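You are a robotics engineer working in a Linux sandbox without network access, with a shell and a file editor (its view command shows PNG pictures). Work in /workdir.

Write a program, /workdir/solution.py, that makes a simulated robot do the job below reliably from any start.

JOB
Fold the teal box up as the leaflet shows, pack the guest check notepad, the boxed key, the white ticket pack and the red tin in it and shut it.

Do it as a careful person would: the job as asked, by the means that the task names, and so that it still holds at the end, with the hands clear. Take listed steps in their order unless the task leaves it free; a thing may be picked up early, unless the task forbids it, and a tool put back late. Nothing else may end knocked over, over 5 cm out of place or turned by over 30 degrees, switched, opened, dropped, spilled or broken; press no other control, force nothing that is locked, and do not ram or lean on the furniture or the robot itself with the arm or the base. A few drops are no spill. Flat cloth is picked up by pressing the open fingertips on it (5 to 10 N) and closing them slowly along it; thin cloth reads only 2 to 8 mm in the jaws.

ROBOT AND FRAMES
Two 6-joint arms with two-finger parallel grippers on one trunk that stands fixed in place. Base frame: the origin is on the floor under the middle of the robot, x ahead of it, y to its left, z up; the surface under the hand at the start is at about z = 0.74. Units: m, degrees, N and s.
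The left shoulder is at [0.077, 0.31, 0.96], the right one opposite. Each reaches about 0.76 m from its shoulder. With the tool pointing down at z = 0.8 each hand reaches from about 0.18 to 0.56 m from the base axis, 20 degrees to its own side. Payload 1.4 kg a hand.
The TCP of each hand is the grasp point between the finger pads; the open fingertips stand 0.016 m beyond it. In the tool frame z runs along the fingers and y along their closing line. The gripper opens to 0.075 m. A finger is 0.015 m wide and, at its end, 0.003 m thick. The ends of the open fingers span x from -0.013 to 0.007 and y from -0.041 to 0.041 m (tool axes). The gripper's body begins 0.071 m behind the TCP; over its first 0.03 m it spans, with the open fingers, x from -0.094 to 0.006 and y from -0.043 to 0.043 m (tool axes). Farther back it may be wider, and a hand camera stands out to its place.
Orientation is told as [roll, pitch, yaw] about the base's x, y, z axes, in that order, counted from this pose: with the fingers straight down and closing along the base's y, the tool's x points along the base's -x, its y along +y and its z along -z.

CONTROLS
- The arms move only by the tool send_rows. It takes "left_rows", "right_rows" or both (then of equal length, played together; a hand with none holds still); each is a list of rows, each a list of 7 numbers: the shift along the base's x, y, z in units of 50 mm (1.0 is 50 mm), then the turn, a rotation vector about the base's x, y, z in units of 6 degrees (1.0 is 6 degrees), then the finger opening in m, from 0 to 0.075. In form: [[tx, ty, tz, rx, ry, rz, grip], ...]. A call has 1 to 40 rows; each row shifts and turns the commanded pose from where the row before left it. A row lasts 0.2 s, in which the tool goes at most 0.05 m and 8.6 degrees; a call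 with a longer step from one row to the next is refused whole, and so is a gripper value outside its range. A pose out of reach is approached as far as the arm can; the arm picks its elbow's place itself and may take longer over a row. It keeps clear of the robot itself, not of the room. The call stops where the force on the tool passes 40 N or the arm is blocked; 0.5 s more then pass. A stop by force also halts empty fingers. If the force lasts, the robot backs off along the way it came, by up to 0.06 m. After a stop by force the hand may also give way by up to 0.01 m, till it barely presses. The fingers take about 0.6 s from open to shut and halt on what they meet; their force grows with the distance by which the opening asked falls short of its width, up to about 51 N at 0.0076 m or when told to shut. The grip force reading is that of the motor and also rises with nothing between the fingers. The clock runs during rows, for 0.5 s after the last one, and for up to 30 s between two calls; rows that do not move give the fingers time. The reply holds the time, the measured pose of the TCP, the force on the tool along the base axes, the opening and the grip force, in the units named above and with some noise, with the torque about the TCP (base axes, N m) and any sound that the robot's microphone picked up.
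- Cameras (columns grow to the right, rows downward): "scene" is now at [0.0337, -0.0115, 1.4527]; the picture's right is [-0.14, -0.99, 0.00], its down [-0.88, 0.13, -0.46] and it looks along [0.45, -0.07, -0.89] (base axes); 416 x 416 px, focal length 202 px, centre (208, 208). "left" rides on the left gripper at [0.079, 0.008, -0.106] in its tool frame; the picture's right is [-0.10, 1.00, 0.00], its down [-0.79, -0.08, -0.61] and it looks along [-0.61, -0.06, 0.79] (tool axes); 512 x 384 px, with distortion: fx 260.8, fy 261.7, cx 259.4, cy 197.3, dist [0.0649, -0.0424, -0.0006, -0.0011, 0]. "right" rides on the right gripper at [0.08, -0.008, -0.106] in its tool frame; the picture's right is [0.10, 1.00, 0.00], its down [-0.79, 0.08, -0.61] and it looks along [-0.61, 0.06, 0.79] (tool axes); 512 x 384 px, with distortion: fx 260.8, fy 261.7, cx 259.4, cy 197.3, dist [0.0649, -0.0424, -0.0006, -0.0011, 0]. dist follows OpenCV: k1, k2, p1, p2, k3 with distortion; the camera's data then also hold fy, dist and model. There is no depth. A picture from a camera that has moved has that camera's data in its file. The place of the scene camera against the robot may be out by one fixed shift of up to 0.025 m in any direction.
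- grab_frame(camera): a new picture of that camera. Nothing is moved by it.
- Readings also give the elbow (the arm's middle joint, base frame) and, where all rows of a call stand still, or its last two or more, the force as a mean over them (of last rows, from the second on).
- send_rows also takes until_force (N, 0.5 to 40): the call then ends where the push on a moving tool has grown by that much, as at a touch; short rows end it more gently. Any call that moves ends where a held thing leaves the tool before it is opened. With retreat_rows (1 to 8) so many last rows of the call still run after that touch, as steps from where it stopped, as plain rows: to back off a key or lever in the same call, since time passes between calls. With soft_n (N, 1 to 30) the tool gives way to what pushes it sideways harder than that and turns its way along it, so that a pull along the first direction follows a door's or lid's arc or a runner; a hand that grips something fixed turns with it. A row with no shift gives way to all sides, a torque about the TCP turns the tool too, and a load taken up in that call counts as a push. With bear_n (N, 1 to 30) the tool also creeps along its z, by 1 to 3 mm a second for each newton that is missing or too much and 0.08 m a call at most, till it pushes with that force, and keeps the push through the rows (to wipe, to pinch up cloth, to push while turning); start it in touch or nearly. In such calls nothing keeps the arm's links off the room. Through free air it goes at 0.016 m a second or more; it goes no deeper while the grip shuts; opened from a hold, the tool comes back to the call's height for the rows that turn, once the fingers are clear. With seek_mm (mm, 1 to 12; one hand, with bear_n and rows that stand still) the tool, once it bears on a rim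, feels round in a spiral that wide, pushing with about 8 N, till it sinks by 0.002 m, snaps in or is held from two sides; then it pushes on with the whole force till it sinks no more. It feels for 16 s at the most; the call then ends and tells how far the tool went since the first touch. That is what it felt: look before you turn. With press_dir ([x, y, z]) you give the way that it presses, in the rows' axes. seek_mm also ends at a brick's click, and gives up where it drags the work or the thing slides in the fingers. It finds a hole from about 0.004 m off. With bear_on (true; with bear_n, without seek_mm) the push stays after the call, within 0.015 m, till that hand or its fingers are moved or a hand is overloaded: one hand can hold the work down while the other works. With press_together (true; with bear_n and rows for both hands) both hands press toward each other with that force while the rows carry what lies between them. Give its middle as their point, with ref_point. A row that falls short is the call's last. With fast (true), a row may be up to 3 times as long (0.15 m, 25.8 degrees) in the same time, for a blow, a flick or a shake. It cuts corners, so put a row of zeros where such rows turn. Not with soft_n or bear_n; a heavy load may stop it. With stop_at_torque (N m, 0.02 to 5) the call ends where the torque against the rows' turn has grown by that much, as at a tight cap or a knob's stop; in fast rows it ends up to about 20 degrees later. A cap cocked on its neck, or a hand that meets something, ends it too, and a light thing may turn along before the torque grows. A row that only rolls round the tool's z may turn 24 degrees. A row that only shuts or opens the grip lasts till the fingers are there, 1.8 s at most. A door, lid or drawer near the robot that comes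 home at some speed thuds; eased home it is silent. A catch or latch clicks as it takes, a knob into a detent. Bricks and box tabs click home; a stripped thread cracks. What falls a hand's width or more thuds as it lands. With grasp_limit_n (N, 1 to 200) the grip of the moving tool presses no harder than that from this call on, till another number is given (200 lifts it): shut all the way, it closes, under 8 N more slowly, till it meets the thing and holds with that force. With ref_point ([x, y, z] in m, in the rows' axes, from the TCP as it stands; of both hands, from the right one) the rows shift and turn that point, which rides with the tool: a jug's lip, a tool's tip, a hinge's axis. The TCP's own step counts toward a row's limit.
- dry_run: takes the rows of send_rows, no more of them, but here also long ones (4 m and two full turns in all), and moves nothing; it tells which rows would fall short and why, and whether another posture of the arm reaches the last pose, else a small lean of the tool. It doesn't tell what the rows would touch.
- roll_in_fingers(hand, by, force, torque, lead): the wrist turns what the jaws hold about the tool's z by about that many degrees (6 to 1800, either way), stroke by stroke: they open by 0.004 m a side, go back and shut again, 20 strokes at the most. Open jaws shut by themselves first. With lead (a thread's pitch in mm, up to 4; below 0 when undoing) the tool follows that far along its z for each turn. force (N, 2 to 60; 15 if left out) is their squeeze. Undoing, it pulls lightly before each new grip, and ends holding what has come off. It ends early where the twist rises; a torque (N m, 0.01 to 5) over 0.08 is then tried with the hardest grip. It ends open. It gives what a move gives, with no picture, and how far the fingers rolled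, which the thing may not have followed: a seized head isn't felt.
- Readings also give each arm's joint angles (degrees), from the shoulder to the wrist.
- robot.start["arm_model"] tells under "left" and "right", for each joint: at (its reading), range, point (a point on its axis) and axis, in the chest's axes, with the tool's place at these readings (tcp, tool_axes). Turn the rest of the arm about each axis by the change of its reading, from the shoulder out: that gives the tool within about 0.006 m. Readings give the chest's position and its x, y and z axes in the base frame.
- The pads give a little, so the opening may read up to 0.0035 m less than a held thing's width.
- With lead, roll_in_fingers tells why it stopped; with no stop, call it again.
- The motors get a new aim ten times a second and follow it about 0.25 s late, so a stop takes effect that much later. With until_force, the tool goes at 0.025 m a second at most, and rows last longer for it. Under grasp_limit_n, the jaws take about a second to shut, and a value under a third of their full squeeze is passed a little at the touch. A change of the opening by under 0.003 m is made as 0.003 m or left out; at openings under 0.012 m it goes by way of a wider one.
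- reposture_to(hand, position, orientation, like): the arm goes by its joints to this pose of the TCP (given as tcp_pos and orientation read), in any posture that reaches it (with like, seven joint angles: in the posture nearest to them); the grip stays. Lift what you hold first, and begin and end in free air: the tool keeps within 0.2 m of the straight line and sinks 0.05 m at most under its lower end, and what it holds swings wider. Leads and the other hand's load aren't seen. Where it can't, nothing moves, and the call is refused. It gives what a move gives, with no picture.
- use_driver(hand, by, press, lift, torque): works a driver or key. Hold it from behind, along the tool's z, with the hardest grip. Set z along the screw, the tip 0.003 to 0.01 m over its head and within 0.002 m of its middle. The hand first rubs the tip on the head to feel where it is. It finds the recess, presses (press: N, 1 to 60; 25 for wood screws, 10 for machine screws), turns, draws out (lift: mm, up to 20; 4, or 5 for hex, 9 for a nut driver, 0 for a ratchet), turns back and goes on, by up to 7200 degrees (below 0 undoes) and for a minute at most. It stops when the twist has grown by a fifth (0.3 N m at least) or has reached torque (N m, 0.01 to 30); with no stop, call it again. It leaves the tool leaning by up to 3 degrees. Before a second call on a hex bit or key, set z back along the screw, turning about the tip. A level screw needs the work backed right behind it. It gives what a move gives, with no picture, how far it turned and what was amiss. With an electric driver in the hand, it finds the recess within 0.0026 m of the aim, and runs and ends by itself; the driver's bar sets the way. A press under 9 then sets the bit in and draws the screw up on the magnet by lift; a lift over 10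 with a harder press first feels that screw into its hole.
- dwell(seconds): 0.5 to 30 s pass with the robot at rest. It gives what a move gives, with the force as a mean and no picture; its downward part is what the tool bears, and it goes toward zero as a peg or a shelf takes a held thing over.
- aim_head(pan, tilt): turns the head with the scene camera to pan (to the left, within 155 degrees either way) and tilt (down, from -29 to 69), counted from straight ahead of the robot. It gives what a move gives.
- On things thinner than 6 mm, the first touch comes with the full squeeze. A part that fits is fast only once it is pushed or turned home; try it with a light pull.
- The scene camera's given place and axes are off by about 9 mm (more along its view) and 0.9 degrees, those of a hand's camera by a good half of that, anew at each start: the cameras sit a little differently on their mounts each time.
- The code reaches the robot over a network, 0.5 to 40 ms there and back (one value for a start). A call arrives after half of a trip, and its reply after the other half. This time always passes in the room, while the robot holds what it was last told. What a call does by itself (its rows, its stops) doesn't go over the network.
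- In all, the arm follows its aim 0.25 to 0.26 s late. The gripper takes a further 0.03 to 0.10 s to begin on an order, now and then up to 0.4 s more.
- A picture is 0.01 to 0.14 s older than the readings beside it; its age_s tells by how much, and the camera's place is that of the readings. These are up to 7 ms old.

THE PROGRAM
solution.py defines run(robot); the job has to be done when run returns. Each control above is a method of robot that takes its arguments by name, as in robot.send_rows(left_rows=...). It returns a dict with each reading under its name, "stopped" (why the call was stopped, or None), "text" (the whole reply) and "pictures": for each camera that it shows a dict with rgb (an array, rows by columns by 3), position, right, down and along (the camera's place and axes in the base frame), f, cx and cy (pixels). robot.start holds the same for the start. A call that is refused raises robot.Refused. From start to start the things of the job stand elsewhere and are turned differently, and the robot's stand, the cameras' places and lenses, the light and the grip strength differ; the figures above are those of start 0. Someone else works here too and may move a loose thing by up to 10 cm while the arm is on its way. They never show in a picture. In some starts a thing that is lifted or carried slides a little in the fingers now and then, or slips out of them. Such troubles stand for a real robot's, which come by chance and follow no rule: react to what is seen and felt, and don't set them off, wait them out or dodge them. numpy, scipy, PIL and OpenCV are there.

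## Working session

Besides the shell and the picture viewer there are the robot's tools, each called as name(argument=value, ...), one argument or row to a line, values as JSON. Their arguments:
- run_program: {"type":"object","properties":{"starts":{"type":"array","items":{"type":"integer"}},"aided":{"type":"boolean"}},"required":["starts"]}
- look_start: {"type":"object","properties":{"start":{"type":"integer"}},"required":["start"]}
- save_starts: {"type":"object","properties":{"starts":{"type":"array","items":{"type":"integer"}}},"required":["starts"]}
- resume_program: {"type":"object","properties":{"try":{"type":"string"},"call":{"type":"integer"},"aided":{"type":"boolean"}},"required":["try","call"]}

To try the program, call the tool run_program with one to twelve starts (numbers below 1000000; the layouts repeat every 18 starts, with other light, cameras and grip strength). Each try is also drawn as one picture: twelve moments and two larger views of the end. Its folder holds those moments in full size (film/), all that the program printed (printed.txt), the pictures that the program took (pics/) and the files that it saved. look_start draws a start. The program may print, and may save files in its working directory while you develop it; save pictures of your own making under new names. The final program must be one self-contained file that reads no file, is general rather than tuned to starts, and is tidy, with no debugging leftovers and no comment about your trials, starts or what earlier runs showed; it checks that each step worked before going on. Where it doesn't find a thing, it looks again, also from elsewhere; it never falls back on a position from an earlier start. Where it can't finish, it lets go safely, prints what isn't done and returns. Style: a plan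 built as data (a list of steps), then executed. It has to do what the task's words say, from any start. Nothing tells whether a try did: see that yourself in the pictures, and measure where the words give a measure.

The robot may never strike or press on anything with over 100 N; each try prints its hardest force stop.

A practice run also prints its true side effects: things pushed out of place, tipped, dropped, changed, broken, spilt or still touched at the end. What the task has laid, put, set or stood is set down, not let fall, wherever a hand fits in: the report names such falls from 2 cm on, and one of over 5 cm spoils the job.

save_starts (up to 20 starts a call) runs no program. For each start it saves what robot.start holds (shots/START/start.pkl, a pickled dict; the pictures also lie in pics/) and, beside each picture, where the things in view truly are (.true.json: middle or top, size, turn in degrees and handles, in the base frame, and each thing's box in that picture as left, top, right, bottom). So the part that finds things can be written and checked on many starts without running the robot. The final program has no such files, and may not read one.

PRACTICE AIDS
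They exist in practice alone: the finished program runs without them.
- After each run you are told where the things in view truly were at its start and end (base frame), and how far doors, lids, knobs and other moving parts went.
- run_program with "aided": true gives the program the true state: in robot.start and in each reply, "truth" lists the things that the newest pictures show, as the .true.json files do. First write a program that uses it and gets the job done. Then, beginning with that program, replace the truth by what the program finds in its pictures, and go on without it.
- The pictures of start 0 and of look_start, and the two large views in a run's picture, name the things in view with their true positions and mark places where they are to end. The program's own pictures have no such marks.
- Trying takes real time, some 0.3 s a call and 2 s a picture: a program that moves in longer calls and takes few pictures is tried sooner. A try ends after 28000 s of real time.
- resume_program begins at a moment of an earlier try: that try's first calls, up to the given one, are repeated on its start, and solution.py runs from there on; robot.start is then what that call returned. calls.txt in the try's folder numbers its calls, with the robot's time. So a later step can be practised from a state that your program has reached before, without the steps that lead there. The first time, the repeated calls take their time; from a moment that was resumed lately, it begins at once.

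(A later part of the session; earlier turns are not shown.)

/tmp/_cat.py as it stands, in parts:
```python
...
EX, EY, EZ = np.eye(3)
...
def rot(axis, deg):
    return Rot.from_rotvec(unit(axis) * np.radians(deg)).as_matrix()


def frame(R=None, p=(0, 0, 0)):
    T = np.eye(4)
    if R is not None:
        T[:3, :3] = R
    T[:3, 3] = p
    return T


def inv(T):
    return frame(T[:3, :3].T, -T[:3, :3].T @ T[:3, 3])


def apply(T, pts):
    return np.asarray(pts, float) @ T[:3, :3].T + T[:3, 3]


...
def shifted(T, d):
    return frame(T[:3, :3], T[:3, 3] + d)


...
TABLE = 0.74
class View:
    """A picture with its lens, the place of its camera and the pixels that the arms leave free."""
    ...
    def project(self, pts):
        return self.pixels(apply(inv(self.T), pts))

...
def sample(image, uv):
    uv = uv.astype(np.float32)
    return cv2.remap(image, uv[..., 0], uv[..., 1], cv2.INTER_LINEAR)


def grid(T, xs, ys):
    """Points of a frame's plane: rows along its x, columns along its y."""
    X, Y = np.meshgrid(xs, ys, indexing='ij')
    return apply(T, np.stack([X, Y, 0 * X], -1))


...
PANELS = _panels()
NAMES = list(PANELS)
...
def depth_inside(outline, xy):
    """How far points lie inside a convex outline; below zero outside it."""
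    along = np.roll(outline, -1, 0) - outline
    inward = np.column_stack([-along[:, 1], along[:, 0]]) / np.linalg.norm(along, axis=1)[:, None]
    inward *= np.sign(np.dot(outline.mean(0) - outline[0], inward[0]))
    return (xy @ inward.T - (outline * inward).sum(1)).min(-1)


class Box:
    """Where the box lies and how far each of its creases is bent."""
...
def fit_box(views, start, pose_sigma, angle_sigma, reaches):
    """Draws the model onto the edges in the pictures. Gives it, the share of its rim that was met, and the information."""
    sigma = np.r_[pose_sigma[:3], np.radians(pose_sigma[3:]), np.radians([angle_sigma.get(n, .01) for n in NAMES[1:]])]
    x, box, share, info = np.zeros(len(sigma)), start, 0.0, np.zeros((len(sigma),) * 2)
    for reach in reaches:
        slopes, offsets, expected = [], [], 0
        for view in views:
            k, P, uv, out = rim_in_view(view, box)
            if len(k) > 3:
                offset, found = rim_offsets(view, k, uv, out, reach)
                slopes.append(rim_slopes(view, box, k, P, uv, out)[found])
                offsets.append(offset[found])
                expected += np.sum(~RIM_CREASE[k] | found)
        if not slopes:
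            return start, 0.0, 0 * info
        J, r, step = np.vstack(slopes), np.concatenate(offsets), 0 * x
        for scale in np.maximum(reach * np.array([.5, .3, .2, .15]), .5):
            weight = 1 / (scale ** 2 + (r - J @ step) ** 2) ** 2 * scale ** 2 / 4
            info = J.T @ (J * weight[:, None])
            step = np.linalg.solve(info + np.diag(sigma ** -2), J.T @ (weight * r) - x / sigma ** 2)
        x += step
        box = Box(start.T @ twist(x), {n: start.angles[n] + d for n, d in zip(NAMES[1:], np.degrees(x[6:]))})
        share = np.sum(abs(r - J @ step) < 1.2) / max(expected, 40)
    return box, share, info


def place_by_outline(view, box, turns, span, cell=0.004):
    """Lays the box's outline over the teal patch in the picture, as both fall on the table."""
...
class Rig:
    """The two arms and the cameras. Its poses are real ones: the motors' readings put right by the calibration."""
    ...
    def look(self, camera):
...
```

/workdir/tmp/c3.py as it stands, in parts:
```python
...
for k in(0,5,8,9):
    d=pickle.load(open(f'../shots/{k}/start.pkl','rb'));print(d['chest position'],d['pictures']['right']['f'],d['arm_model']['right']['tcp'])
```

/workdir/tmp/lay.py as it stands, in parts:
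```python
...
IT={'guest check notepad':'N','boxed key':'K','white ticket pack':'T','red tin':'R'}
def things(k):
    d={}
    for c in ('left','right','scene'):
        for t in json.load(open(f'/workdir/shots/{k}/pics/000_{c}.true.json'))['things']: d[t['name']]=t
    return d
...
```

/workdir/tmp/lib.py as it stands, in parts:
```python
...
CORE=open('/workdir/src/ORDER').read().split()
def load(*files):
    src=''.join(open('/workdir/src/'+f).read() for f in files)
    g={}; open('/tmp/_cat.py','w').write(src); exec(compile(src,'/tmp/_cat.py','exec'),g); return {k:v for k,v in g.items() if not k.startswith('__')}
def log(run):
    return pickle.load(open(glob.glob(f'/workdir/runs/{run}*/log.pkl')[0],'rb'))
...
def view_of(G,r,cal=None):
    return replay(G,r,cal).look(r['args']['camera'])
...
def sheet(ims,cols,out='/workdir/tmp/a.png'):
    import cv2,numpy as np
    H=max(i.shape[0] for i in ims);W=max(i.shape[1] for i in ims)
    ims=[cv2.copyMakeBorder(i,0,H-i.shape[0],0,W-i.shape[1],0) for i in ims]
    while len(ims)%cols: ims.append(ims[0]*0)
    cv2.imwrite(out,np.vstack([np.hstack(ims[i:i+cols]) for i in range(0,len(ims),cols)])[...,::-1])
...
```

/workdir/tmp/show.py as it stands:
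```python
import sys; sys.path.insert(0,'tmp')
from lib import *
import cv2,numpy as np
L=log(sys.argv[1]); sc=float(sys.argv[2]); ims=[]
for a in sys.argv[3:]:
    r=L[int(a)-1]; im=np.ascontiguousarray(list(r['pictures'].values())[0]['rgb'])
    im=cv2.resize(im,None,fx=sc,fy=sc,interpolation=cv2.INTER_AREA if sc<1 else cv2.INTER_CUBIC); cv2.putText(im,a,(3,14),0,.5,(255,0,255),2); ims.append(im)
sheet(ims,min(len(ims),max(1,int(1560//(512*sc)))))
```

resume_program(
  try="042_start0",
  call=303,
  aided=true,
)

```text
start 0: the program ran to its end; ended at 688 s after 112 calls; force stops 3, the hardest at 40 N; side effects: none; picture: runs/051_start0/film.png
truly, at the start (base frame, m): teal box middle [0.442, -0.293, 0.741], turned -3.0 degrees; guest check notepad middle [0.525, 0.176, 0.748], turned 109.0 degrees; teal box inside top [0.442, -0.292, 0.742], turned -3.0 degrees; boxed key middle [0.41, 0.143, 0.748], turned -101.0 degrees; white ticket pack middle [0.635, 0.149, 0.748], turned 20.0 degrees; red tin middle [0.408, 0.257, 0.748], turned 173.0 degrees; teal box left back ear middle [0.318, -0.186, 0.741], turned to 0.0 degrees (shut 90.0, open 0.0); teal box left lid wing middle [0.332, -0.084, 0.741], turned to 0.0 degrees (shut 90.0, open 0.0); teal box left side middle [0.313, -0.288, 0.741], turned to 0.0 degrees (shut 90.0, open 0.0); teal box back wall middle [0.446, -0.191, 0.741], turned to -0.0 degrees (shut 90.0, open 0.0); teal box lid middle [0.451, -0.093, 0.741], turned to 0.0 degrees (shut 90.0, open 0.0); teal box left front ear middle [0.309, -0.389, 0.741], turned to -0.0 degrees (shut 90.0, open 0.0); teal box lid flap middle [0.455, 0.001, 0.741], turned to -0.0 degrees (shut 90.0, open 0.0); teal box front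 wall middle [0.437, -0.396, 0.741], turned to -0.0 degrees (shut 90.0, open 0.0); teal box right back ear middle [0.575, -0.198, 0.741], turned to 0.0 degrees (shut 90.0, open 0.0); teal box right lid wing middle [0.57, -0.095, 0.741], turned to 0.0 degrees (shut 90.0, open 0.0)
truly, at the end (base frame, m): teal box middle [0.41, -0.378, 0.741], turned 24.0 degrees; guest check notepad middle [0.525, 0.176, 0.748], turned 109.0 degrees; teal box inside top [0.41, -0.377, 0.742], turned 24.0 degrees; boxed key middle [0.41, 0.143, 0.748], turned -101.0 degrees; white ticket pack middle [0.635, 0.149, 0.748], turned 20.0 degrees; red tin middle [0.408, 0.257, 0.748], turned 173.0 degrees; teal box wall top middle [0.44, -0.444, 0.796], turned to 87.7 degrees (shut 90.0, open 0.0); teal box inner wall middle [0.439, -0.441, 0.769], turned to 91.6 degrees (shut 90.0, open 0.0); teal box front wall middle [0.441, -0.446, 0.769], turned to 89.5 degrees (shut 90.0, open 0.0); teal box lid flap middle [0.371, -0.291, 0.912], turned to 62.3 degrees (shut 90.0, open 0.0); teal box right side middle [0.503, -0.336, 0.769], turned to 89.2 degrees (shut 90.0, open 0.0); teal box left side middle [0.318, -0.42, 0.769], turned to 89.1 degrees (shut 90.0, open 0.0); teal box right back ear middle [0.449, -0.288, 0.769], turned to 101.7 degrees (shut 90.0, open 0.0); teal box right lid wing middle [0.455, -0.248, 0.834], turned to 99.1 degrees (shut 90.0, open 0.0); teal box lid middle [0.36, -0.267, 0.832], turned to 72.8 degrees (shut 90.0, open 0.0); teal box left back ear middle [0.317, -0.348, 0.769], turned to 102.8 degrees (shut 90.0, open 0.0)
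truly, parts that move: teal box left back ear turns from 90 (shut) to 0 (open) degrees: 0 at the start, -17.4 to 172 on the way, 102.8 at the end; teal box left lid wing turns from 90 (shut) to 0 (open) degrees: 0 at the start, 0 to 156.9 on the way, 100.6 at the end; teal box left side turns from 90 (shut) to 0 (open) degrees: 0 at the start, 0 to 148.4 on the way, 89.1 at the end; teal box back wall turns from 90 (shut) to 0 (open) degrees: -0 at the start, -3.7 to 88.4 on the way, 20.8 at the end; teal box lid turns from 90 (shut) to 0 (open) degrees: 0 at the start, -0.9 to 123.7 on the way, 72.8 at the end; teal box left front ear turns from 90 (shut) to 0 (open) degrees: -0 at the start, -17.1 to 148.1 on the way, 89.6 at the end; teal box lid flap turns from 90 (shut) to 0 (open) degrees: -0 at the start, -0 to 105.6 on the way, 62.3 at the end; teal box front wall turns from 90 (shut) to 0 (open) degrees: -0 at the start, -0.3 to 90.6 on the way, 89.5 at the end
 385 ['shut', 'main', 'run'] stopped in row 3 (right hand): the force on the tool passed its limit at 40 N (the reading []
   #386 front push 6 [-75 140  -1 127] lean -10.0 gap 75.0 0.2 F [-2 -1  2] 0.0 back:2 lid:104 wing-:103 back ear-:116 wing+:107 back ear+:109 [0.458, -0.462]
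   #388 front tuck 0 [-41 119  13 113] lean -6.2 gap 53.9 0.0 F [2 1 5] 0.2 back:2 lid:124 wing-:109 back ear-:153 wing+:115 back ear+:146 [0.455, -0.455]
   #390 front tuck 1 [-22 100  21  86] lean -17.7 gap 45.3 0.6 F [0 0 2] 0.1 back:2 lid:123 flap:41 wing-:110 back ear-:166 wing+:114 back ear+:146 [0.457, -0.421]
   #392 front tuck 2 [12 70 47 59] lean -18.5 gap 36.3 0.0 F [ 1  0 15] -0.3 back:2 lid:121 flap:65 wing-:107 back ear-:172 wing+:108 back ear+:146 [0.486, -0.407]
   #394 front tuck 3 [13 70 46 58] lean -20.5 gap 36.0 0.0 F [ 0 -2 21] -0.4 back:2 lid:121 flap:64 wing-:106 back ear-:172 wing+:107 back ear+:146 [0.486, -0.407]
   #396 front tuck 4 [15 69 45 58] lean -20.5 gap 32.2 0.0 F [ 2 -1 21] -0.3 back:2 lid:120 flap:65 wing-:104 back ear-:172 wing+:106 back ear+:146 [0.486, -0.406]
   #398 front tuck 5 [-37  78   3  68] lean -14.6 gap 41.5 0.0 F [-1 -2  0] 0.0 back:2 lid:117 flap:66 wing-:101 back ear-:172 wing+:105 back ear+:168 [0.412, -0.382]
   #400 front tuck 6 [-34  78  23  86] lean 8.0 gap 57.3 0.0 F [1 1 0] 0.0 back:21 lid:117 wing-:101 back ear-:103 wing+:99 back ear+:102 [0.41, -0.378]
   #402 front lower 82 [-32  66  24  78] lean 12.3 gap 57.3 0.1 F [ 1  1 -1] 0.0 back:21 lid:117 wing-:101 back ear-:103 wing+:99 back ear+:102 [0.41, -0.378]
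   #404 front lower 90 [-30  55  26  67] lean 12.7 gap 57.3 0.2 F [2 1 1] 0.0 back:21 lid:117 wing-:101 back ear-:103 wing+:99 back ear+:102 [0.41, -0.378]
   #406 front press [-35  41  21  53] lean 11.3 gap 57.3 0.1 F [-1 -1  1] 0.0 back:21 lid:73 wing-:101 back ear-:103 wing+:99 back ear+:102 [0.41, -0.378]
   #409 front off [-31 138  25 150] lean 12.3 gap 57.3 0.1 F [ 1 -1 -1] -0.0 back:21 lid:73 wing-:101 back ear-:103 wing+:99 back ear+:102 [0.41, -0.378]
   #411 front waited [-31 138  25 150] lean 12.4 gap 57.3 0.0 F [0 0 1] 0.0 back:21 lid:73 wing-:101 back ear-:103 wing+:99 back ear+:102 [0.41, -0.378]
   #413 front waited [-31 139  25 151] lean 12.4 gap 57.3 0.1 F [1 1 0] -0.0 back:21 lid:73 wing-:101 back ear-:103 wing+:99 back ear+:102 [0.41, -0.378]
   #415 front waited [-31 139  25 151] lean 12.5 gap 57.3 0.1 F [ 0 -1  0] 0.1 back:21 lid:73 wing-:101 back ear-:103 wing+:99 back ear+:102 [0.41, -0.378]
```

```bash
cd /workdir && head -50 runs/051_start0/printed.txt | cut -c1-200
```

```text
  choose flap 16.3 {'hand': 'right', 'along': 0, 'slant': 0, 'flip': 1}
  see #306 [ 0.413 -0.398] 2.7 share 0.8 err [0 4 0 0] flap:3/1 wing-:89/92
   #308 flap press [-10   0  59   0] lean 0.0 gap 68.8 0.9 F [-1  1 22] 0.8
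   #309 flap pinch [-9  0 49 -1] lean -0.9 gap 58.0 13.7 F [-1 -1 22] 0.7
   #312 flap leant [-11   1  36  26] lean 29.1 gap 53.3 6.3 F [-1  1 22] 0.5 flap:38 [0.411, -0.398]
  see #315 [ 0.413 -0.396] 2.7 share 0.81 err [0 4 0 0] flap:5/14
   #317 flap back [-9  2 66  1] lean -0.2 gap 75.0 0.1 F [-1  0  6] 0.2  [0.411, -0.398]
   #319 flap climbed [-4 35 -2 35] lean -1.2 gap 1.9 7.7 F [ 1 -2  8] 0.2
   #322 flap shut [-4 35 -3 35] lean -1.0 gap 0.9 51.4 F [ 0 -1  8] 0.1 flap:88 [0.409, -0.402]
   #324 flap bent r=0.035 [-12  33 -11  34] lean 15.6 gap 0.9 51.1 F [-1  1 10] 0.1 flap:106 [0.409, -0.401]
   #326 flap held r=0.035 [-12  33 -11  34] lean 15.6 gap 0.9 50.9 F [0 1 9] -0.0 flap:106 [0.409, -0.401]
  see #330 [ 0.411 -0.417] 2.7 share 0.74 err [1 3 0 0] flap:61/62
  choose wall 38.1 {'hand': 'right', 'along': 0, 'slant': 0, 'flip': -1}
  see #337 [ 0.424 -0.385] 23.0 share 0.69 err [0 0 0 0] side+:92/89
  choose side 3.3 {'hand': 'right', 'along': 0, 'slant': -27, 'flip': -1}
   #341 side- gripped [-1 37  0 37] lean -0.6 gap 1.2 50.3 F [0 1 1] 0.0  [0.422, -0.383]
   #343 side- tilt 29.333333333333332 [ 0 69  1 69] lean -2.1 gap 1.2 51.1 F [0 2 4] -0.0 top:84 inner:96 back:21 [0.414, -0.367]
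    {'centre': [0.414, -0.367, 0.783], 'yaw': 22.0, 'tilt': 27}
   #345 side- tilt 58.666666666666664 [-2 82  0 81] lean -1.6 gap 1.2 51.0 F [0 0 6] -0.0 top:78 inner:101 back:56 back ear-:87 back ear+:87 [0.405, -0.342]
    {'centre': [0.405, -0.342, 0.805], 'yaw': 23.0, 'tilt': 56}
   #347 side- tilt 88.0 [-1 77  0 77] lean -0.8 gap 1.2 51.2 F [1 0 5] 0.0 top:78 inner:101 back:88 back ear-:90 back ear+:90 [0.395, -0.313]
    {'centre': [0.395, -0.313, 0.817], 'yaw': 23.0, 'tilt': 88}
   #351 side- back [ 0 37  1 37] lean -0.9 gap 1.2 51.0 F [ 0 -1  1] -0.1 top:78 inner:101 back:35 back ear-:88 back ear+:85 [0.42, -0.381]
  see #355 [ 0.424 -0.382] 23.1 share 0.71 err [-1  0  0  0] top:90/78 inner:92/101 back:34/35 lid:-2/-1 back ear-:84/88 back ear+:81/85
   #358 front heel 0 [-16  32   9  32] lean -0.5 gap 25.1 0.1 F [0 0 0] 0.0  [0.423, -0.379]
   #360 front heel 5 [-16  24   9  24] lean -0.6 gap 25.1 0.1 F [-1 -1  8] -0.0  [0.423, -0.379]
   #362 front heel 10 [-16  23   9  22] lean -1.2 gap 25.1 0.6 F [-1 -3 12] -0.0  [0.423, -0.379]
   #364 front heel 15 [-17  21   9  21] lean -1.4 gap 25.1 0.3 F [ 1  0 18] -0.0 top:80 [0.423, -0.379]
   #366 front heel 25 [-18  17   7  16] lean -2.5 gap 25.1 0.9 F [-1 -4 27] -0.1 top:88 inner:92 [0.423, -0.379]
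   #368 front heel 0 [-16  28   9  28] lean -0.9 gap 25.1 0.0 F [ 0 -1  0] 0.0 top:87 inner:92 [0.423, -0.379]
  see #371 [ 0.424 -0.38 ] 23.0 share 0.65 err [0 2 0 0] top:79/87 inner:103/92 side-:92/89 side+:93/89
  choose lid 16.6 {'hand': 'right', 'along': 0, 'slant': 0, 'flip': -1}
   #374 front push 0 [-327   95 -255  113] lean 13.9 gap 75.0 0.2 F [0 0 2] -0.0  [0.423, -0.379]
   #376 front push 1 [-277  126 -204  144] lean 14.0 gap 75.0 0.1 F [0 1 0] 0.0 back:42 [0.43, -0.393]
   #378 front push 2 [-219  159 -147  178] lean 14.3 gap 75.0 0.2 F [-1  1  0] -0.0 back:52 back ear+:87 [0.443, -0.421]
   #380 front push 3 [-147  176  -73  187] lean 8.6 gap 75.0 0.1 F [-2  0  1] 0.1 back:60 lid:4 back ear+:88 [0.458, -0.462]
   #382 front push 4 [-100  162  -26  165] lean 2.7 gap 75.0 0.0 F [-1  0  3] 0.1 back:22 lid:71 [0.458, -0.462]
   #384 front push 5 [-79 149  -4 145] lean -2.9 gap 75.0 0.1 F [-3  0  6] 0.2 back:12 lid:91 back ear-:95 back ear+:93 [0.458, -0.462]
  ! 385 ['shut', 'main', 'run'] stopped in row 3 (right hand): the force on the tool passed its limit at 40 N (the reading []
   #386 front push 6 [-75 140  -1 127] lean -10.0 gap 75.0 0.2 F [-2 -1  2] 0.0 back:2 lid:104 wing-:103 back ear-:116 wing+:107 back ear+:109 [0.458, -0.462]
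   #388 front tuck 0 [-41 119  13 113] lean -6.2 gap 53.9 0.0 F [2 1 5] 0.2 back:2 lid:124 wing-:109 back ear-:153 wing+:115 back ear+:146 [0.455, -0.455]
   #390 front tuck 1 [-22 100  21  86] lean -17.7 gap 45.3 0.6 F [0 0 2] 0.1 back:2 lid:123 flap:41 wing-:110 back ear-:166 wing+:114 back ear+:146 [0.457, -0.421]
   #392 front tuck 2 [12 70 47 59] lean -18.5 gap 36.3 0.0 F [ 1  0 15] -0.3 back:2 lid:121 flap:65 wing-:107 back ear-:172 wing+:108 back ear+:146 [0.486, -0.407]
   #394 front tuck 3 [13 70 46 58] lean -20.5 gap 36.0 0.0 F [ 0 -2 21] -0.4 back:2 lid:121 flap:64 wing-:106 back ear-:172 wing+:107 back ear+:146 [0.486, -0.407]
   #396 front tuck 4 [15 69 45 58] lean -20.5 gap 32.2 0.0 F [ 2 -1 21] -0.3 back:2 lid:120 flap:65 wing-:104 back ear-:172 wing+:106 back ear+:146 [0.486, -0.406]
   #398 front tuck 5 [-37  78   3  68] lean -14.6 gap 41.5 0.0 F [-1 -2  0] 0.0 back:2 lid:117 flap:66 wing-:101 back ear-:172 wing+:105 back ear+:168 [0.412, -0.382]
   #400 front tuck 6 [-34  78  23  86] lean 8.0 gap 57.3 0.0 F [1 1 0] 0.0 back:21 lid:117 wing-:101 back ear-:103 wing+:99 back ear+:102 [0.41, -0.378]
   #402 front lower 82 [-32  66  24  78] lean 12.3 gap 57.3 0.1 F [ 1  1 -1] 0.0 back:21 lid:117 wing-:101 back ear-:103 wing+:99 back ear+:102 [0.41, -0.378]
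   #404 front lower 90 [-30  55  26  67] lean 12.7 gap 57.3 0.2 F [2 1 1] 0.0 back:21 lid:117 wing-:101 back ear-:103 wing+:99 back ear+:102 [0.41, -0.378]
   #406 front press [-35  41  21  53] lean 11.3 gap 57.3 0.1 F [-1 -1  1] 0.0 back:21 lid:73 wing-:101 back ear-:103 wing+:99 back ear+:102 [0.41, -0.378]
```

```bash
cd /workdir
python3 tmp/show.py 048 0.75 409 413 422 426 435 452 461 482
```

```text
(no output)
```

View /workdir/tmp/a.png

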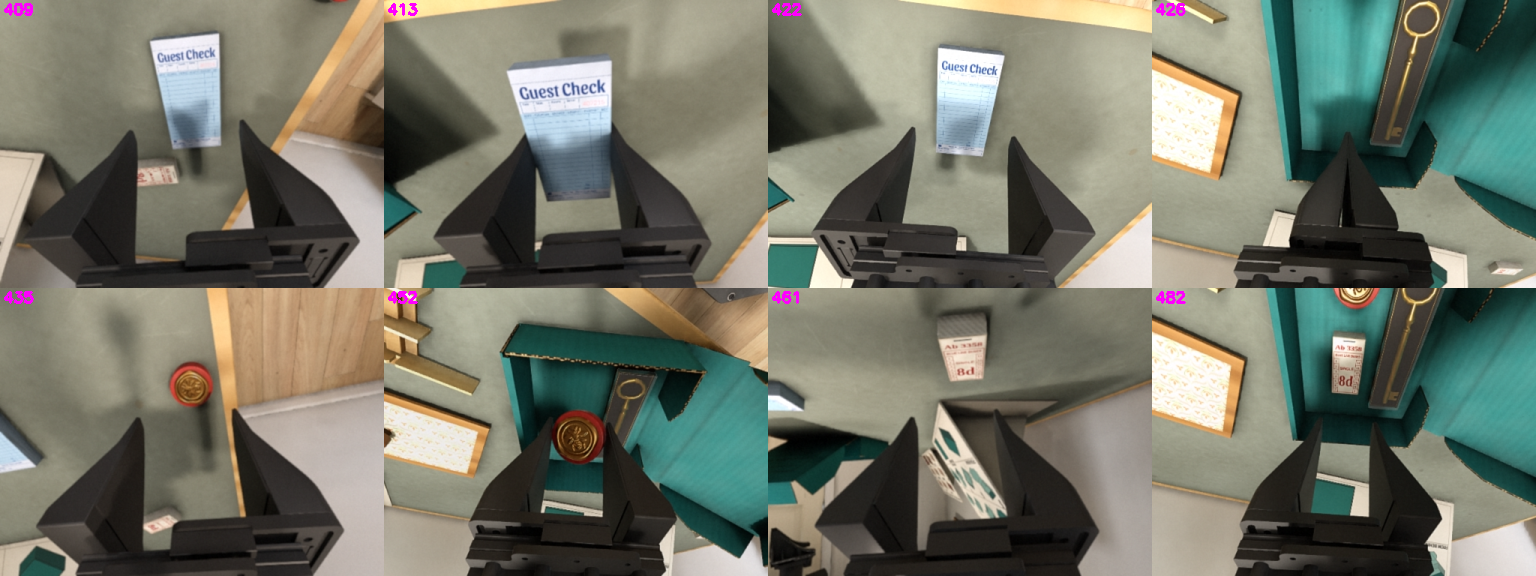

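```bash
cd /workdir && ls shots/0 shots/0/pics; cat tmp/lay.py | head -20; python3 - <<'P'
import sys; sys.path.insert(0,'tmp')
from lib import *
G=load(*CORE); globals().update(G)
ims=[]
for k in range(18):
    st=pickle.load(open(f'shots/{k}/start.pkl','rb')); v=View(st['pictures']['scene'])
    uv=v.project(grid(frame(None,[0,0,TABLE]),np.arange(.80,.12,-.004),np.arange(.48,-.8,-.004)))
    im=sample(v.rgb,uv); cv2.putText(im,str(k),(3,14),0,.5,(255,0,255),2); ims.append(im)
sheet(ims,4)
P
```

```text
shots/0:
pics
start.pkl

shots/0/pics:
000_left.json
000_left.png
000_left.true.json
000_right.json
000_right.png
000_right.true.json
000_scene.json
000_scene.png
000_scene.true.json
import sys; sys.path.insert(0,'tmp')
from lib import *
import numpy as np, json
G=load(*CORE); globals().update(G)
IT={'guest check notepad':'N','boxed key':'K','white ticket pack':'T','red tin':'R'}
def things(k):
    d={}
    for c in ('left','right','scene'):
        for t in json.load(open(f'/workdir/shots/{k}/pics/000_{c}.true.json'))['things']: d[t['name']]=t
    return d
if __name__=='__main__':
  for k in range(18):
    d=things(k); b=d['teal box']; out=f"{k:2d} box {b['centre'][0]:.2f},{b['centre'][1]:.2f},{b['yaw']:.0f} "
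    for n,c in IT.items():
        if n not in d: out+=f' {c}:? '; continue
        t=d[n]; yaw=t['yaw']+(90 if t['size'][1]>t['size'][0] else 0)
        res=''
        for hand in HANDS:
            best=None
            for slant in (0,10,-10,20,-20,30,-30,40,-40):
```

View /workdir/tmp/a.png

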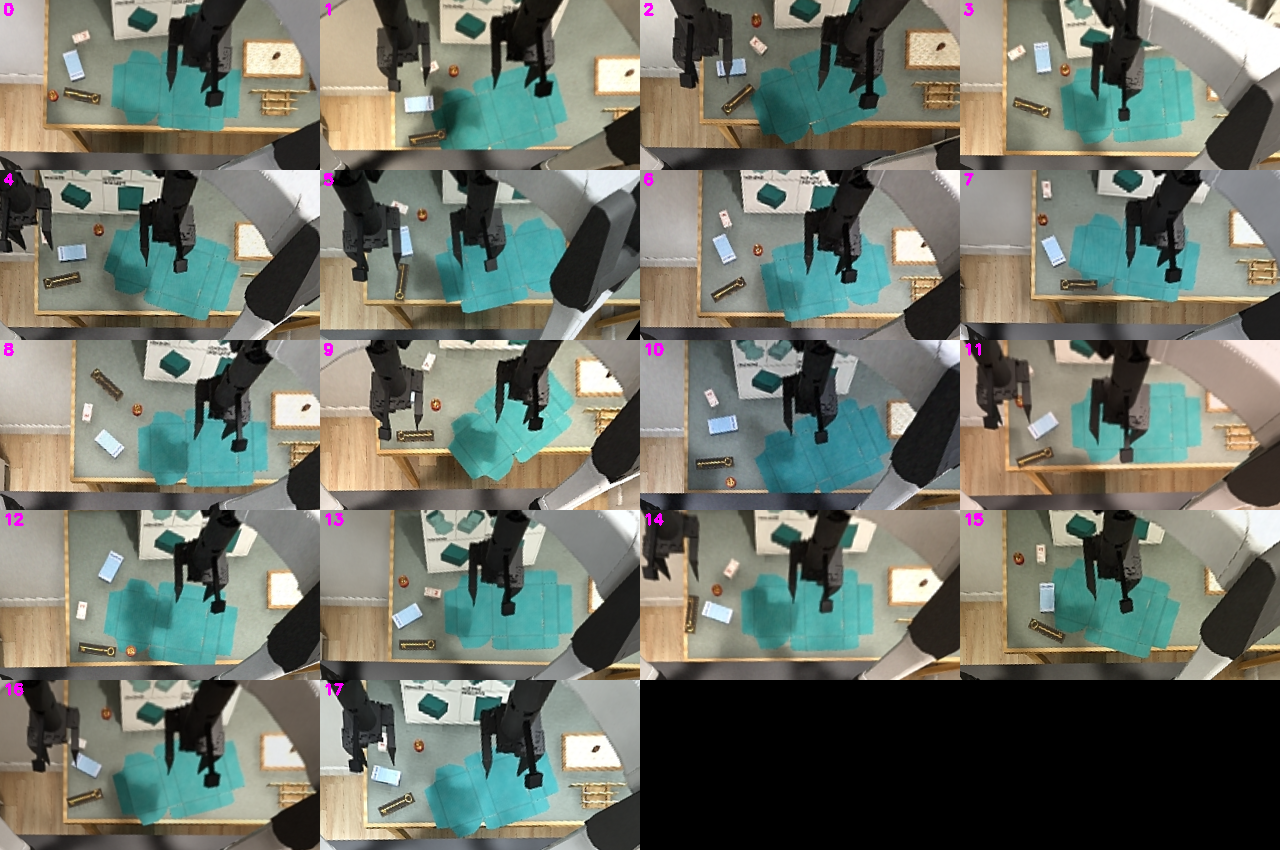

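```bash
cd /workdir && cat > tmp/tones.py <<'P'
import sys; sys.path.insert(0,'tmp')
from lay import *
SZ={'boxed key': (.146, .038), 'guest check notepad': (.108, .054), 'red tin': (.04, .04), 'white ticket pack': (.064, .032)}
def pose_of(t): return frame(rot(EZ,t['yaw']+90*(t['size'][1]>t['size'][0])),[*t['centre'][:2],t['centre'][2]-.008])
def shot(k,cam):
    st=pickle.load(open(f'/workdir/shots/{k}/start.pkl','rb'))
    class R:
        start=st;Refused=KeyError
        def grab_frame(s,camera): return st
    return Rig(R()).look(cam)
def ring_colour(v,box):
    P=grid(box.T,np.arange(-.2,.2,.005),np.arange(-.23,.37,.005)).reshape(-1,3)
    xy=apply(inv(box.T),P)[:,:2]
    d=np.max([depth_inside(PANELS[n][3],xy) for n in NAMES],0)
    uv=v.project(P[(d<-.012)&(d>-.05)])[None]
    c=sample(v.smooth,uv)[0][(sample(v.free,uv)[0]>0)&(sample(v.teal,uv)[0]<.15)]
    return np.median(c,0),len(c)
def tones(rgb,mat):
    c=np.log((rgb+8)/(mat+8)); return np.stack([c.mean(-1),c[...,0]-c[...,1],c[...,2]-c[...,1]],-1)
if __name__=='__main__':
  for k in range(18):
    d=things(k); v=shot(k,'scene'); b=d['teal box']; box,_=place_by_outline(v,Box(frame(rot(EZ,b['yaw']),[*b['centre'][:2],TABLE])),range(-4,5,2),.04)
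    off=box.T[:3,3]-[*b['centre'][:2],TABLE]
    mat,n=ring_colour(v,box); out=f'{k:2d} {mat.round()} '
    for name,(L,W) in SZ.items():
        if name not in d: continue
        uv=v.project(grid(shifted(pose_of(d[name]),off+[0,0,.016]),np.linspace(-.3,.3,9)*L,np.linspace(-.25,.25,5)*W))
        if sample(v.free,uv).min()>0: out+=IT[name]+str(np.median(tones(sample(v.smooth,uv),mat).reshape(-1,3),0).round(2))+' '
    uv=v.project(grid(box.T,np.linspace(-.08,.08,9),np.linspace(-.1,.25,20))); f=sample(v.free,uv)>0
    print(out,'C',np.median(tones(sample(v.smooth,uv),mat)[f],0).round(2))
  print({n:d[n]['size'] for n in SZ})
P
python3 tmp/tones.py
```

```text
 0 [132. 130. 110.] K[-0.35  0.12 -0.18] N[ 0.5  -0.15  0.25] R[-0.21  0.4  -0.36] T[0.54 0.07 0.08]  C [-0.06 -0.72  0.12]
 1 [115. 109. 101.] K[-0.33  0.14 -0.25] R[-0.08  0.33 -0.47]  C [ 0.17 -0.74  0.02]
 2 [100.  88.  62.] K[-0.39  0.06 -0.03] R[-0.31  0.49 -0.09] T[ 0.77 -0.01  0.22]  C [-0.05 -0.92  0.27]
 3 [156. 153. 132.] K[-0.52  0.15 -0.24] N[ 0.37 -0.16  0.22] R[-0.37  0.35 -0.35] T[0.34 0.04 0.04]  C [-0.34 -0.75  0.08]
 4 [111. 111.  97.] K[-0.34  0.11 -0.18] N[ 0.46 -0.17  0.24] R[-0.37  0.42 -0.39]  C [ 0.14 -0.71  0.1 ]
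 5 [95. 94. 78.] R[ 0.02  0.31 -0.3 ]  C [ 0.34 -0.76  0.19]
 6 [142. 142. 125.] K[-0.39  0.1  -0.12] N[ 0.41 -0.16  0.26] R[-0.21  0.25 -0.13] T[0.38 0.08 0.09]  C [-0.06 -0.72  0.15]
 7 [130. 134. 124.] K[-0.65  0.16 -0.18] N[ 0.49 -0.13  0.21] R[-0.51  0.44 -0.39] T[0.42 0.12 0.03]  C [-0.07 -0.71  0.09]
 8 [147. 153. 141.] K[-0.68  0.18 -0.13] N[ 0.45 -0.07  0.1 ] R[-0.3   0.38 -0.43] T[0.46 0.07 0.05]  C [-0.22 -0.69  0.07]
 9 [160. 131.  93.] R[-0.01  0.1  -0.07] T[ 0.61 -0.18  0.28]  C [-0.16 -0.93  0.27]
10 [86. 83. 93.] K[-0.15  0.07 -0.34] N[ 0.76 -0.24  0.09] R[ 0.36  0.24 -0.42] T[ 0.84  0.02 -0.08]  C [ 0.15 -0.88 -0.01]
11 [160. 149. 131.] K[-0.31  0.12 -0.12] N[ 0.37 -0.12  0.19]  C [ 0.05 -0.61  0.09]
12 [147. 151. 136.] K[-0.41  0.08 -0.06] N[ 0.38 -0.14  0.21] R[-0.09  0.28 -0.35] T[0.47 0.04 0.06]  C [-0.28 -0.72  0.08]
13 [134. 139. 124.] K[-0.56  0.13 -0.23] N[ 0.46 -0.13  0.22] R[-0.35  0.46 -0.29] T[0.34 0.12 0.03]  C [-0.01 -0.69  0.09]
14 [141. 143. 126.] K[-0.51  0.18 -0.14] N[ 0.51 -0.11  0.17] R[-0.44  0.45 -0.38] T[0.42 0.1  0.03]  C [-0.36 -0.73  0.07]
15 [117. 109.  88.] K[-0.38  0.07 -0.13] N[ 0.49 -0.22  0.25] R[-0.31  0.3  -0.26] T[0.54 0.02 0.07]  C [-0.   -0.79  0.11]
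16 [131. 128. 112.] K[-0.37  0.15 -0.28] N[ 0.4  -0.15  0.22] R[-0.43  0.35 -0.32]  C [-0.06 -0.7   0.09]
17 [145. 155. 147.] K[-0.3   0.09 -0.13] R[-0.3   0.36 -0.37]  C [-0.09 -0.72  0.08]
{'boxed key': [0.146, 0.038, 0.016], 'guest check notepad': [0.054, 0.108, 0.016], 'red tin': [0.04, 0.04, 0.016], 'white ticket pack': [0.032, 0.064, 0.016]}
```

```bash
cd /workdir && cat > tmp/tones2.py <<'P'
import sys; sys.path.insert(0,'tmp')
from tones import *
def mat_colour(v,box):
    P=grid(box.T,np.arange(-.2,.2,.005),np.arange(-.23,.37,.005)).reshape(-1,3)
    xy=apply(inv(box.T),P)[:,:2]
    d=np.max([depth_inside(PANELS[n][3],xy) for n in NAMES],0)
    uv=v.project(P[(d<-.015)&(d>-.06)&(P[:,0]>box.T[0,3]-.04)])[None]
    c=sample(v.smooth,uv)[0][(sample(v.free,uv)[0]>0)&(sample(v.teal,uv)[0]<.15)]
    if len(c)<30: return None
    t=tones(c,np.ones(3))/[.3,.04,.04]
    near=np.linalg.norm(t[::5,None]-t,axis=2)<1
    return np.median(c[near[near.sum(1).argmax()]],0)
if __name__=='__main__':
  S={}
  for k in range(18):
    d=things(k); b=d['teal box']
    for cam in ('scene','left','right'):
      v=shot(k,cam)
      box,_=place_by_outline(v,Box(frame(rot(EZ,b['yaw']),[*b['centre'][:2],TABLE])),range(-6,7,2),.06)
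      off=box.T[:3,3]-[*b['centre'][:2],TABLE]
      mat=mat_colour(v,box)
      if cam!='scene' or mat is None: continue
      print(k,mat.round(),end=' ')
      for name,(L,W) in SZ.items():
        if name not in d: continue
        uv=v.project(grid(shifted(pose_of(d[name]),off+[0,0,.016]),np.linspace(-.35,.35,9)*L,np.linspace(-.3,.3,5)*W))
        if sample(v.free,uv).min()>0: S.setdefault(name,[]).append(tones(sample(v.smooth,uv),mat).reshape(-1,3))
  print()
  for n,s in S.items(): s=np.vstack(s); print(n,np.percentile(s,(10,50,90),axis=0).round(2).T.tolist())
  L=log('048'); H={}
  for n,name in ((409,'guest check notepad'),(422,'guest check notepad'),(435,'red tin'),(448,'red tin'),(461,'white ticket pack'),(482,'white ticket pack'),(426,'boxed key'),(482,'boxed key')):
    r=L[n-1]; v=view_of(G,r); t=r['true'][name]; T=r['after']['job']['shift']@pose_of(t); Lx,W=SZ[name]
    if v.camera not in H: H[v.camera]=np.median(v.smooth[(v.free>0)&(v.teal<.15)],0)
    uv=v.project(grid(shifted(T,[0,0,.016]),np.linspace(-.4,.4,19)*Lx,np.linspace(-.35,.35,15)*W))
    s=tones(sample(v.smooth,uv),H[v.camera])[sample(v.free,uv)>0]
    print(n,name,np.percentile(s,(10,50,90),axis=0).round(2).T.tolist())
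  v=view_of(G,L[408]); m=H['left']
  for nm,(x,y) in dict(mat=(100,100),shadow=(265,210),rim=(430,90),floor=(480,90),wall=(480,280),finger=(120,300),leaflet=(20,260),side=(250,43)).items(): print(nm,tones(v.smooth[y,x],m).round(2))
P
python3 tmp/tones2.py | sed 's/0000[0-9]*//g; s/9999[0-9]*/9/g'
```

```text
0 [135. 137. 119.] 1 [121. 123. 105.] 2 [103. 105.  92.] 3 [142. 143. 124.] 4 [113. 118. 105.] 5 [129. 141. 132.] 6 [141. 145. 138.] 7 [129. 136. 128.] 8 [151. 155. 144.] 9 [175. 175. 155.] 10 [102. 112. 113.] 11 [158. 150. 132.] 12 [149. 156. 141.] 13 [116. 123. 110.] 14 [137. 139. 124.] 15 [119. 123. 102.] 16 [131. 132. 117.] 17 [144. 159. 152.] 
boxed key [[-0.73, -0.45, -0.04], [0.06, 0.16, 0.21], [-0.29, -0.19, -0.03]]
guest check notepad [[0.35, 0.45, 0.56], [-0.14, -0.11, -0.04], [0.14, 0.2, 0.22]]
red tin [[-0.54, -0.29, -0.01], [0.21, 0.39, 0.53], [-0.52, -0.31, -0.09]]
white ticket pack [[0.24, 0.43, 0.58], [0.04, 0.11, 0.16], [0.01, 0.03, 0.06]]
409 guest check notepad [[-0.28, 0.4, 0.57], [-0.21, -0.15, -0.03], [0.2, 0.25, 0.3]]
422 guest check notepad [[0.23, 0.35, 0.4], [-0.13, -0.09, -0.0], [0.13, 0.14, 0.22]]
435 red tin [[-0.7, -0.41, -0.13], [0.27, 0.39, 0.85], [-0.66, -0.47, -0.01]]
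448 red tin [[-0.86, -0.52, -0.15], [0.21, 0.34, 0.83], [-0.73, -0.49, -0.1]]
461 white ticket pack [[-0.07, 0.41, 0.5], [0.03, 0.08, 0.15], [0.02, 0.06, 0.07]]
482 white ticket pack [[-0.34, -0.03, 0.28], [0.04, 0.12, 0.29], [-0.02, 0.01, 0.09]]
426 boxed key [[-0.95, -0.77, -0.33], [0.08, 0.1, 0.18], [-0.32, 0.03, 0.05]]
482 boxed key [[-1.17, -1.06, -0.78], [0.05, 0.08, 0.19], [-0.29, 0.03, 0.05]]
mat [-0.07 -0.01  0.03]
shadow [-1.06 -0.02  0.  ]
rim [ 0.36  0.18 -0.2 ]
floor [ 0.14  0.19 -0.12]
wall [0.44 0.01 0.15]
finger [-1.63 -0.03  0.09]
leaflet [0.45 0.04 0.07]
side [-0.15 -0.01  0.07]
```

```bash
cd /workdir && for r in runs/0{19,20,21,22,23,24,25,26,27,28,29,30,37,38,39,40,41,42}_*; do grep -hE "leant|pinch|level|climbed| shut " $r/printed.txt | sed "s|^ *|${r:5:3} |" | cut -c1-125; done | awk '!s[$3 $4 $5 $6 $7 $8 $9 $10 $11 $12]++' | tail -64; python3 - <<'P'
import sys; sys.path.insert(0,'tmp')
from lay import *
print([(k,t['yaw']) for k in range(18) for n,t in things(k).items() if n=='long divider'])
print(sorted({n for k in range(18) for n in things(k) if 'teal' not in n}))
P
```

```text
026 #156 inner leant [-8  0 46 22] lean 22.2 gap 57.7 8.0 F [ 1  0 21] top:13 inner:14 [0.411, -0.286]
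026 #162 inner pinch [-9  0 63 -2] lean -2.1 gap 71.6 7.6 F [ 0  1 21]
026 #164 inner leant [-10   1  31  17] lean 21.1 gap 43.7 0.1 F [-3  0 19]  [0.411, -0.286]
026 #172 inner pinch [-10   0  55  -2] lean -2.1 gap 65.1 7.0 F [ 0  2 22]
026 #174 inner leant [-11   1  45  24] lean 22.7 gap 60.5 8.5 F [ 0  0 23] top:14 inner:16 [0.411, -0.286]
026 #180 inner level -2.5 [-9  0 65 -2] lean -1.6 gap 74.7 0.1 F [-4  0 22]
026 #181 inner level -3.5 [-9  0 66 -2] lean -1.7 gap 74.7 0.1 F [-7 -1 23]
026 #182 inner level -4.5 [-8  1 66 -2] lean -2.5 gap 74.4 0.1 F [-7 -2 22]
026 #183 inner pinch [ 5  1 63 -2] lean -2.1 gap 58.0 6.8 F [-1  1 21]
026 #185 inner leant [ 5  1 26  9] lean 20.4 gap 23.2 0.1 F [-3  1 22]  [0.411, -0.287]
026 #191 inner level -2.5 [-9  1 65  0] lean -0.5 gap 74.1 0.1 F [-6  0 21]
026 #192 inner level -3.5 [-9  2 65  0] lean -1.2 gap 73.8 0.1 F [-7  0 23]
026 #193 inner pinch [12  1 58  0] lean -0.7 gap 45.9 7.6 F [-1 -2 22]
026 #195 inner leant [12  1 22  5] lean 20.5 gap 11.2 0.0 F [-3  1 21]  [0.411, -0.287]
026 #202 inner level -3.5 [-9  2 65  0] lean -1.3 gap 74.1 0.1 F [-7  0 23]
026 #203 inner level -4.5 [-9  2 65  0] lean -1.7 gap 74.1 0.1 F [-9 -2 25]
026 #204 inner pinch [ 8  1 63  0] lean -1.0 gap 55.2 0.0 F [-3 -2 22]
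026 #206 inner leant [10  1 10  1] lean 19.3 gap 0.0 1.0 F [-7  1 20]  [0.411, -0.287]
026 #212 inner pinch [-3  0 59  0] lean -0.2 gap 62.0 9.4 F [-1 -1 22]
026 #214 inner leant [-6  0 46 21] lean 22.0 gap 55.8 9.2 F [ 0  0 22] top:10 inner:14 [0.411, -0.287]
026 #222 inner pinch [-9  0 54 -2] lean -2.2 gap 62.9 13.2 F [ 1  1 21]
026 #224 inner leant [-11   0  44  24] lean 22.6 gap 60.1 8.0 F [ 1 -1 23] top:14 inner:18 [0.411, -0.287]
027 #110 inner pinch [-6  0 58 -1] lean -1.0 gap 64.5 12.9 F [ 0  1 21] 0.4
027 #113 inner leant [-4  1 37 35] lean 39.0 gap 53.0 6.0 F [ 1  1 18] 0.4 top:10 inner:33 [0.404, -0.287]
027 #169 inner climbed [ 1 45  2 45] lean -1.9 gap 0.9 51.2 F [ 0  0 10] 0.0
027 #172 inner shut [ 1 45  2 45] lean -2.0 gap 0.9 51.6 F [ 0 -1 10] 0.1 top:5 inner:82 [0.416, -0.284]
040 #237 wing- pinch [-11   0  48  -2] lean -1.6 gap 58.9 15.2 F [-1  0 21] 0.7
040 #240 wing- leant [-6  2 30 23] lean 29.2 gap 42.2 0.1 F [-3  1 12] 0.1 wing-:14 [0.418, -0.281]
040 #247 wing- climbed [-6 34 -3 34] lean -1.7 gap 2.8 6.4 F [1 1 7] 0.2
040 #250 wing- shut [-6 35 -5 35] lean -1.8 gap 0.9 50.2 F [1 1 6] 0.2 wing-:88 [0.424, -0.279]
040 #271 flap pinch [-10   0  47  -2] lean -2.1 gap 56.7 9.0 F [ 0  1 22] 0.7
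040 #274 flap leant [-11   1  35  27] lean 28.6 gap 53.0 7.0 F [-1  0 22] 0.5 flap:39 [0.447, -0.325]
040 #281 flap climbed [-4 35 -2 35] lean -1.3 gap 1.5 17.5 F [-1  0  9] 0.2
040 #284 flap shut [-4 35 -3 35] lean -1.3 gap 0.9 51.0 F [-1 -1  8] 0.2 flap:88 [0.45, -0.328]
040 #297 wing+ pinch [-8  0 48 -1] lean -1.6 gap 56.1 10.5 F [-3  1 22] 0.2
040 #300 wing+ leant [-8 -1 21 14] lean 27.3 gap 32.5 0.0 F [-4  0 23] 0.2 wing+:12 [0.457, -0.335]
040 #307 wing+ climbed [ 5 36  9 36] lean 0.7 gap 3.7 11.5 F [2 0 7] 0.1
040 #310 wing+ shut [ 2 37  3 37] lean 0.0 gap 0.9 48.6 F [-1  0  9] 0.1 wing+:90 [0.458, -0.333]
041 #237 wing- pinch [-10   0  48  -2] lean -1.7 gap 58.6 14.7 F [-1 -1 21] 0.7
041 #240 wing- leant [-9  2 28 22] lean 28.6 gap 41.8 0.1 F [-4  0 17] 0.1 wing-:14 [0.417, -0.28]
041 #247 wing- climbed [-2 34  2 34] lean -0.8 gap 4.0 6.4 F [1 0 8] 0.1
041 #250 wing- shut [-3 35 -2 35] lean -1.3 gap 0.9 46.5 F [ 1 -1  8] 0.1 wing-:88 [0.416, -0.279]
041 #280 flap pinch [-10   1  48  -1] lean -2.0 gap 58.0 14.5 F [-1 -1 23] 0.7
041 #283 flap leant [-11   2  35  27] lean 28.8 gap 53.0 7.2 F [-1  0 21] 0.5 flap:39 [0.447, -0.326]
041 #290 flap climbed [-4 35 -2 35] lean -1.5 gap 1.5 12.2 F [ 0 -1  9] 0.1
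041 #293 flap shut [-4 35 -3 35] lean -1.5 gap 0.9 50.5 F [ 0 -1  9] 0.1 flap:88 [0.45, -0.329]
041 #314 wing+ pinch [-9  0 48 -1] lean -1.6 gap 57.3 10.6 F [ 1 -1 21] 0.5
041 #317 wing+ leant [-14  -1  33  24] lean 28.1 gap 53.3 7.4 F [-2  0 23] 0.4 wing+:38 [0.479, -0.383]
041 #324 wing+ climbed [ 4 34  8 34] lean 1.0 gap 4.7 8.3 F [2 0 7] 0.1
041 #327 wing+ shut [-2 34 -1 34] lean -0.7 gap 1.2 41.4 F [ 2  0 10] 0.1 wing+:89 [0.475, -0.383]
042 #244 wing- pinch [-10  -1  48  -2] lean -1.5 gap 58.0 14.3 F [ 0  0 22] 0.7
042 #247 wing- leant [-7  2 19 16] lean 27.8 gap 30.1 0.0 F [-2 -1 16] 0.1 wing-:14 [0.405, -0.396]
042 #254 wing- climbed [12 16 29 15] lean -2.2 gap 16.7 8.8 F [1 0 3] 0.2
042 #257 wing- shut [22 13 22 13] lean -1.8 gap 0.0 39.3 F [0 0 0] 0.0  [0.414, -0.397]
042 #265 wing- climbed [-7 34 -5 34] lean -1.7 gap 1.5 15.5 F [1 0 8] 0.1
042 #268 wing- shut [-7 34 -6 34] lean -1.6 gap 0.9 51.0 F [ 0 -1  7] 0.1 wing-:88 [0.42, -0.398]
042 #282 wing+ pinch [-13   0  46  -2] lean -1.4 gap 59.5 11.2 F [-2  0 22] 0.5
042 #285 wing+ leant [-14   0  21  19] lean 28.8 gap 40.0 0.1 F [-2  0 17] 0.2 wing+:13 [0.422, -0.399]
042 #292 wing+ climbed [-1 35  1 35] lean 0.8 gap 2.5 6.9 F [2 0 8] 0.1
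042 #295 wing+ shut [-4 35 -3 35] lean 0.1 gap 0.9 50.9 F [ 0 -1  8] 0.0 wing+:90 [0.416, -0.397]
042 #309 flap pinch [-9  0 48 -1] lean -0.9 gap 57.7 12.1 F [-1 -2 22] 0.7
042 #312 flap leant [-11   1  35  26] lean 29.0 gap 53.0 7.5 F [ 1 -1 21] 0.5 flap:38 [0.411, -0.398]
042 #319 flap climbed [-1 36  2 36] lean -0.4 gap 2.8 8.7 F [ 1 -1  8] 0.1
042 #322 flap shut [-2 36 -1 36] lean -0.4 gap 0.9 50.9 F [ 0 -2  9] 0.1 flap:89 [0.409, -0.399]
[]
['boxed key', 'guest check notepad', 'leaflet', 'red tin', 'white ticket pack']
```

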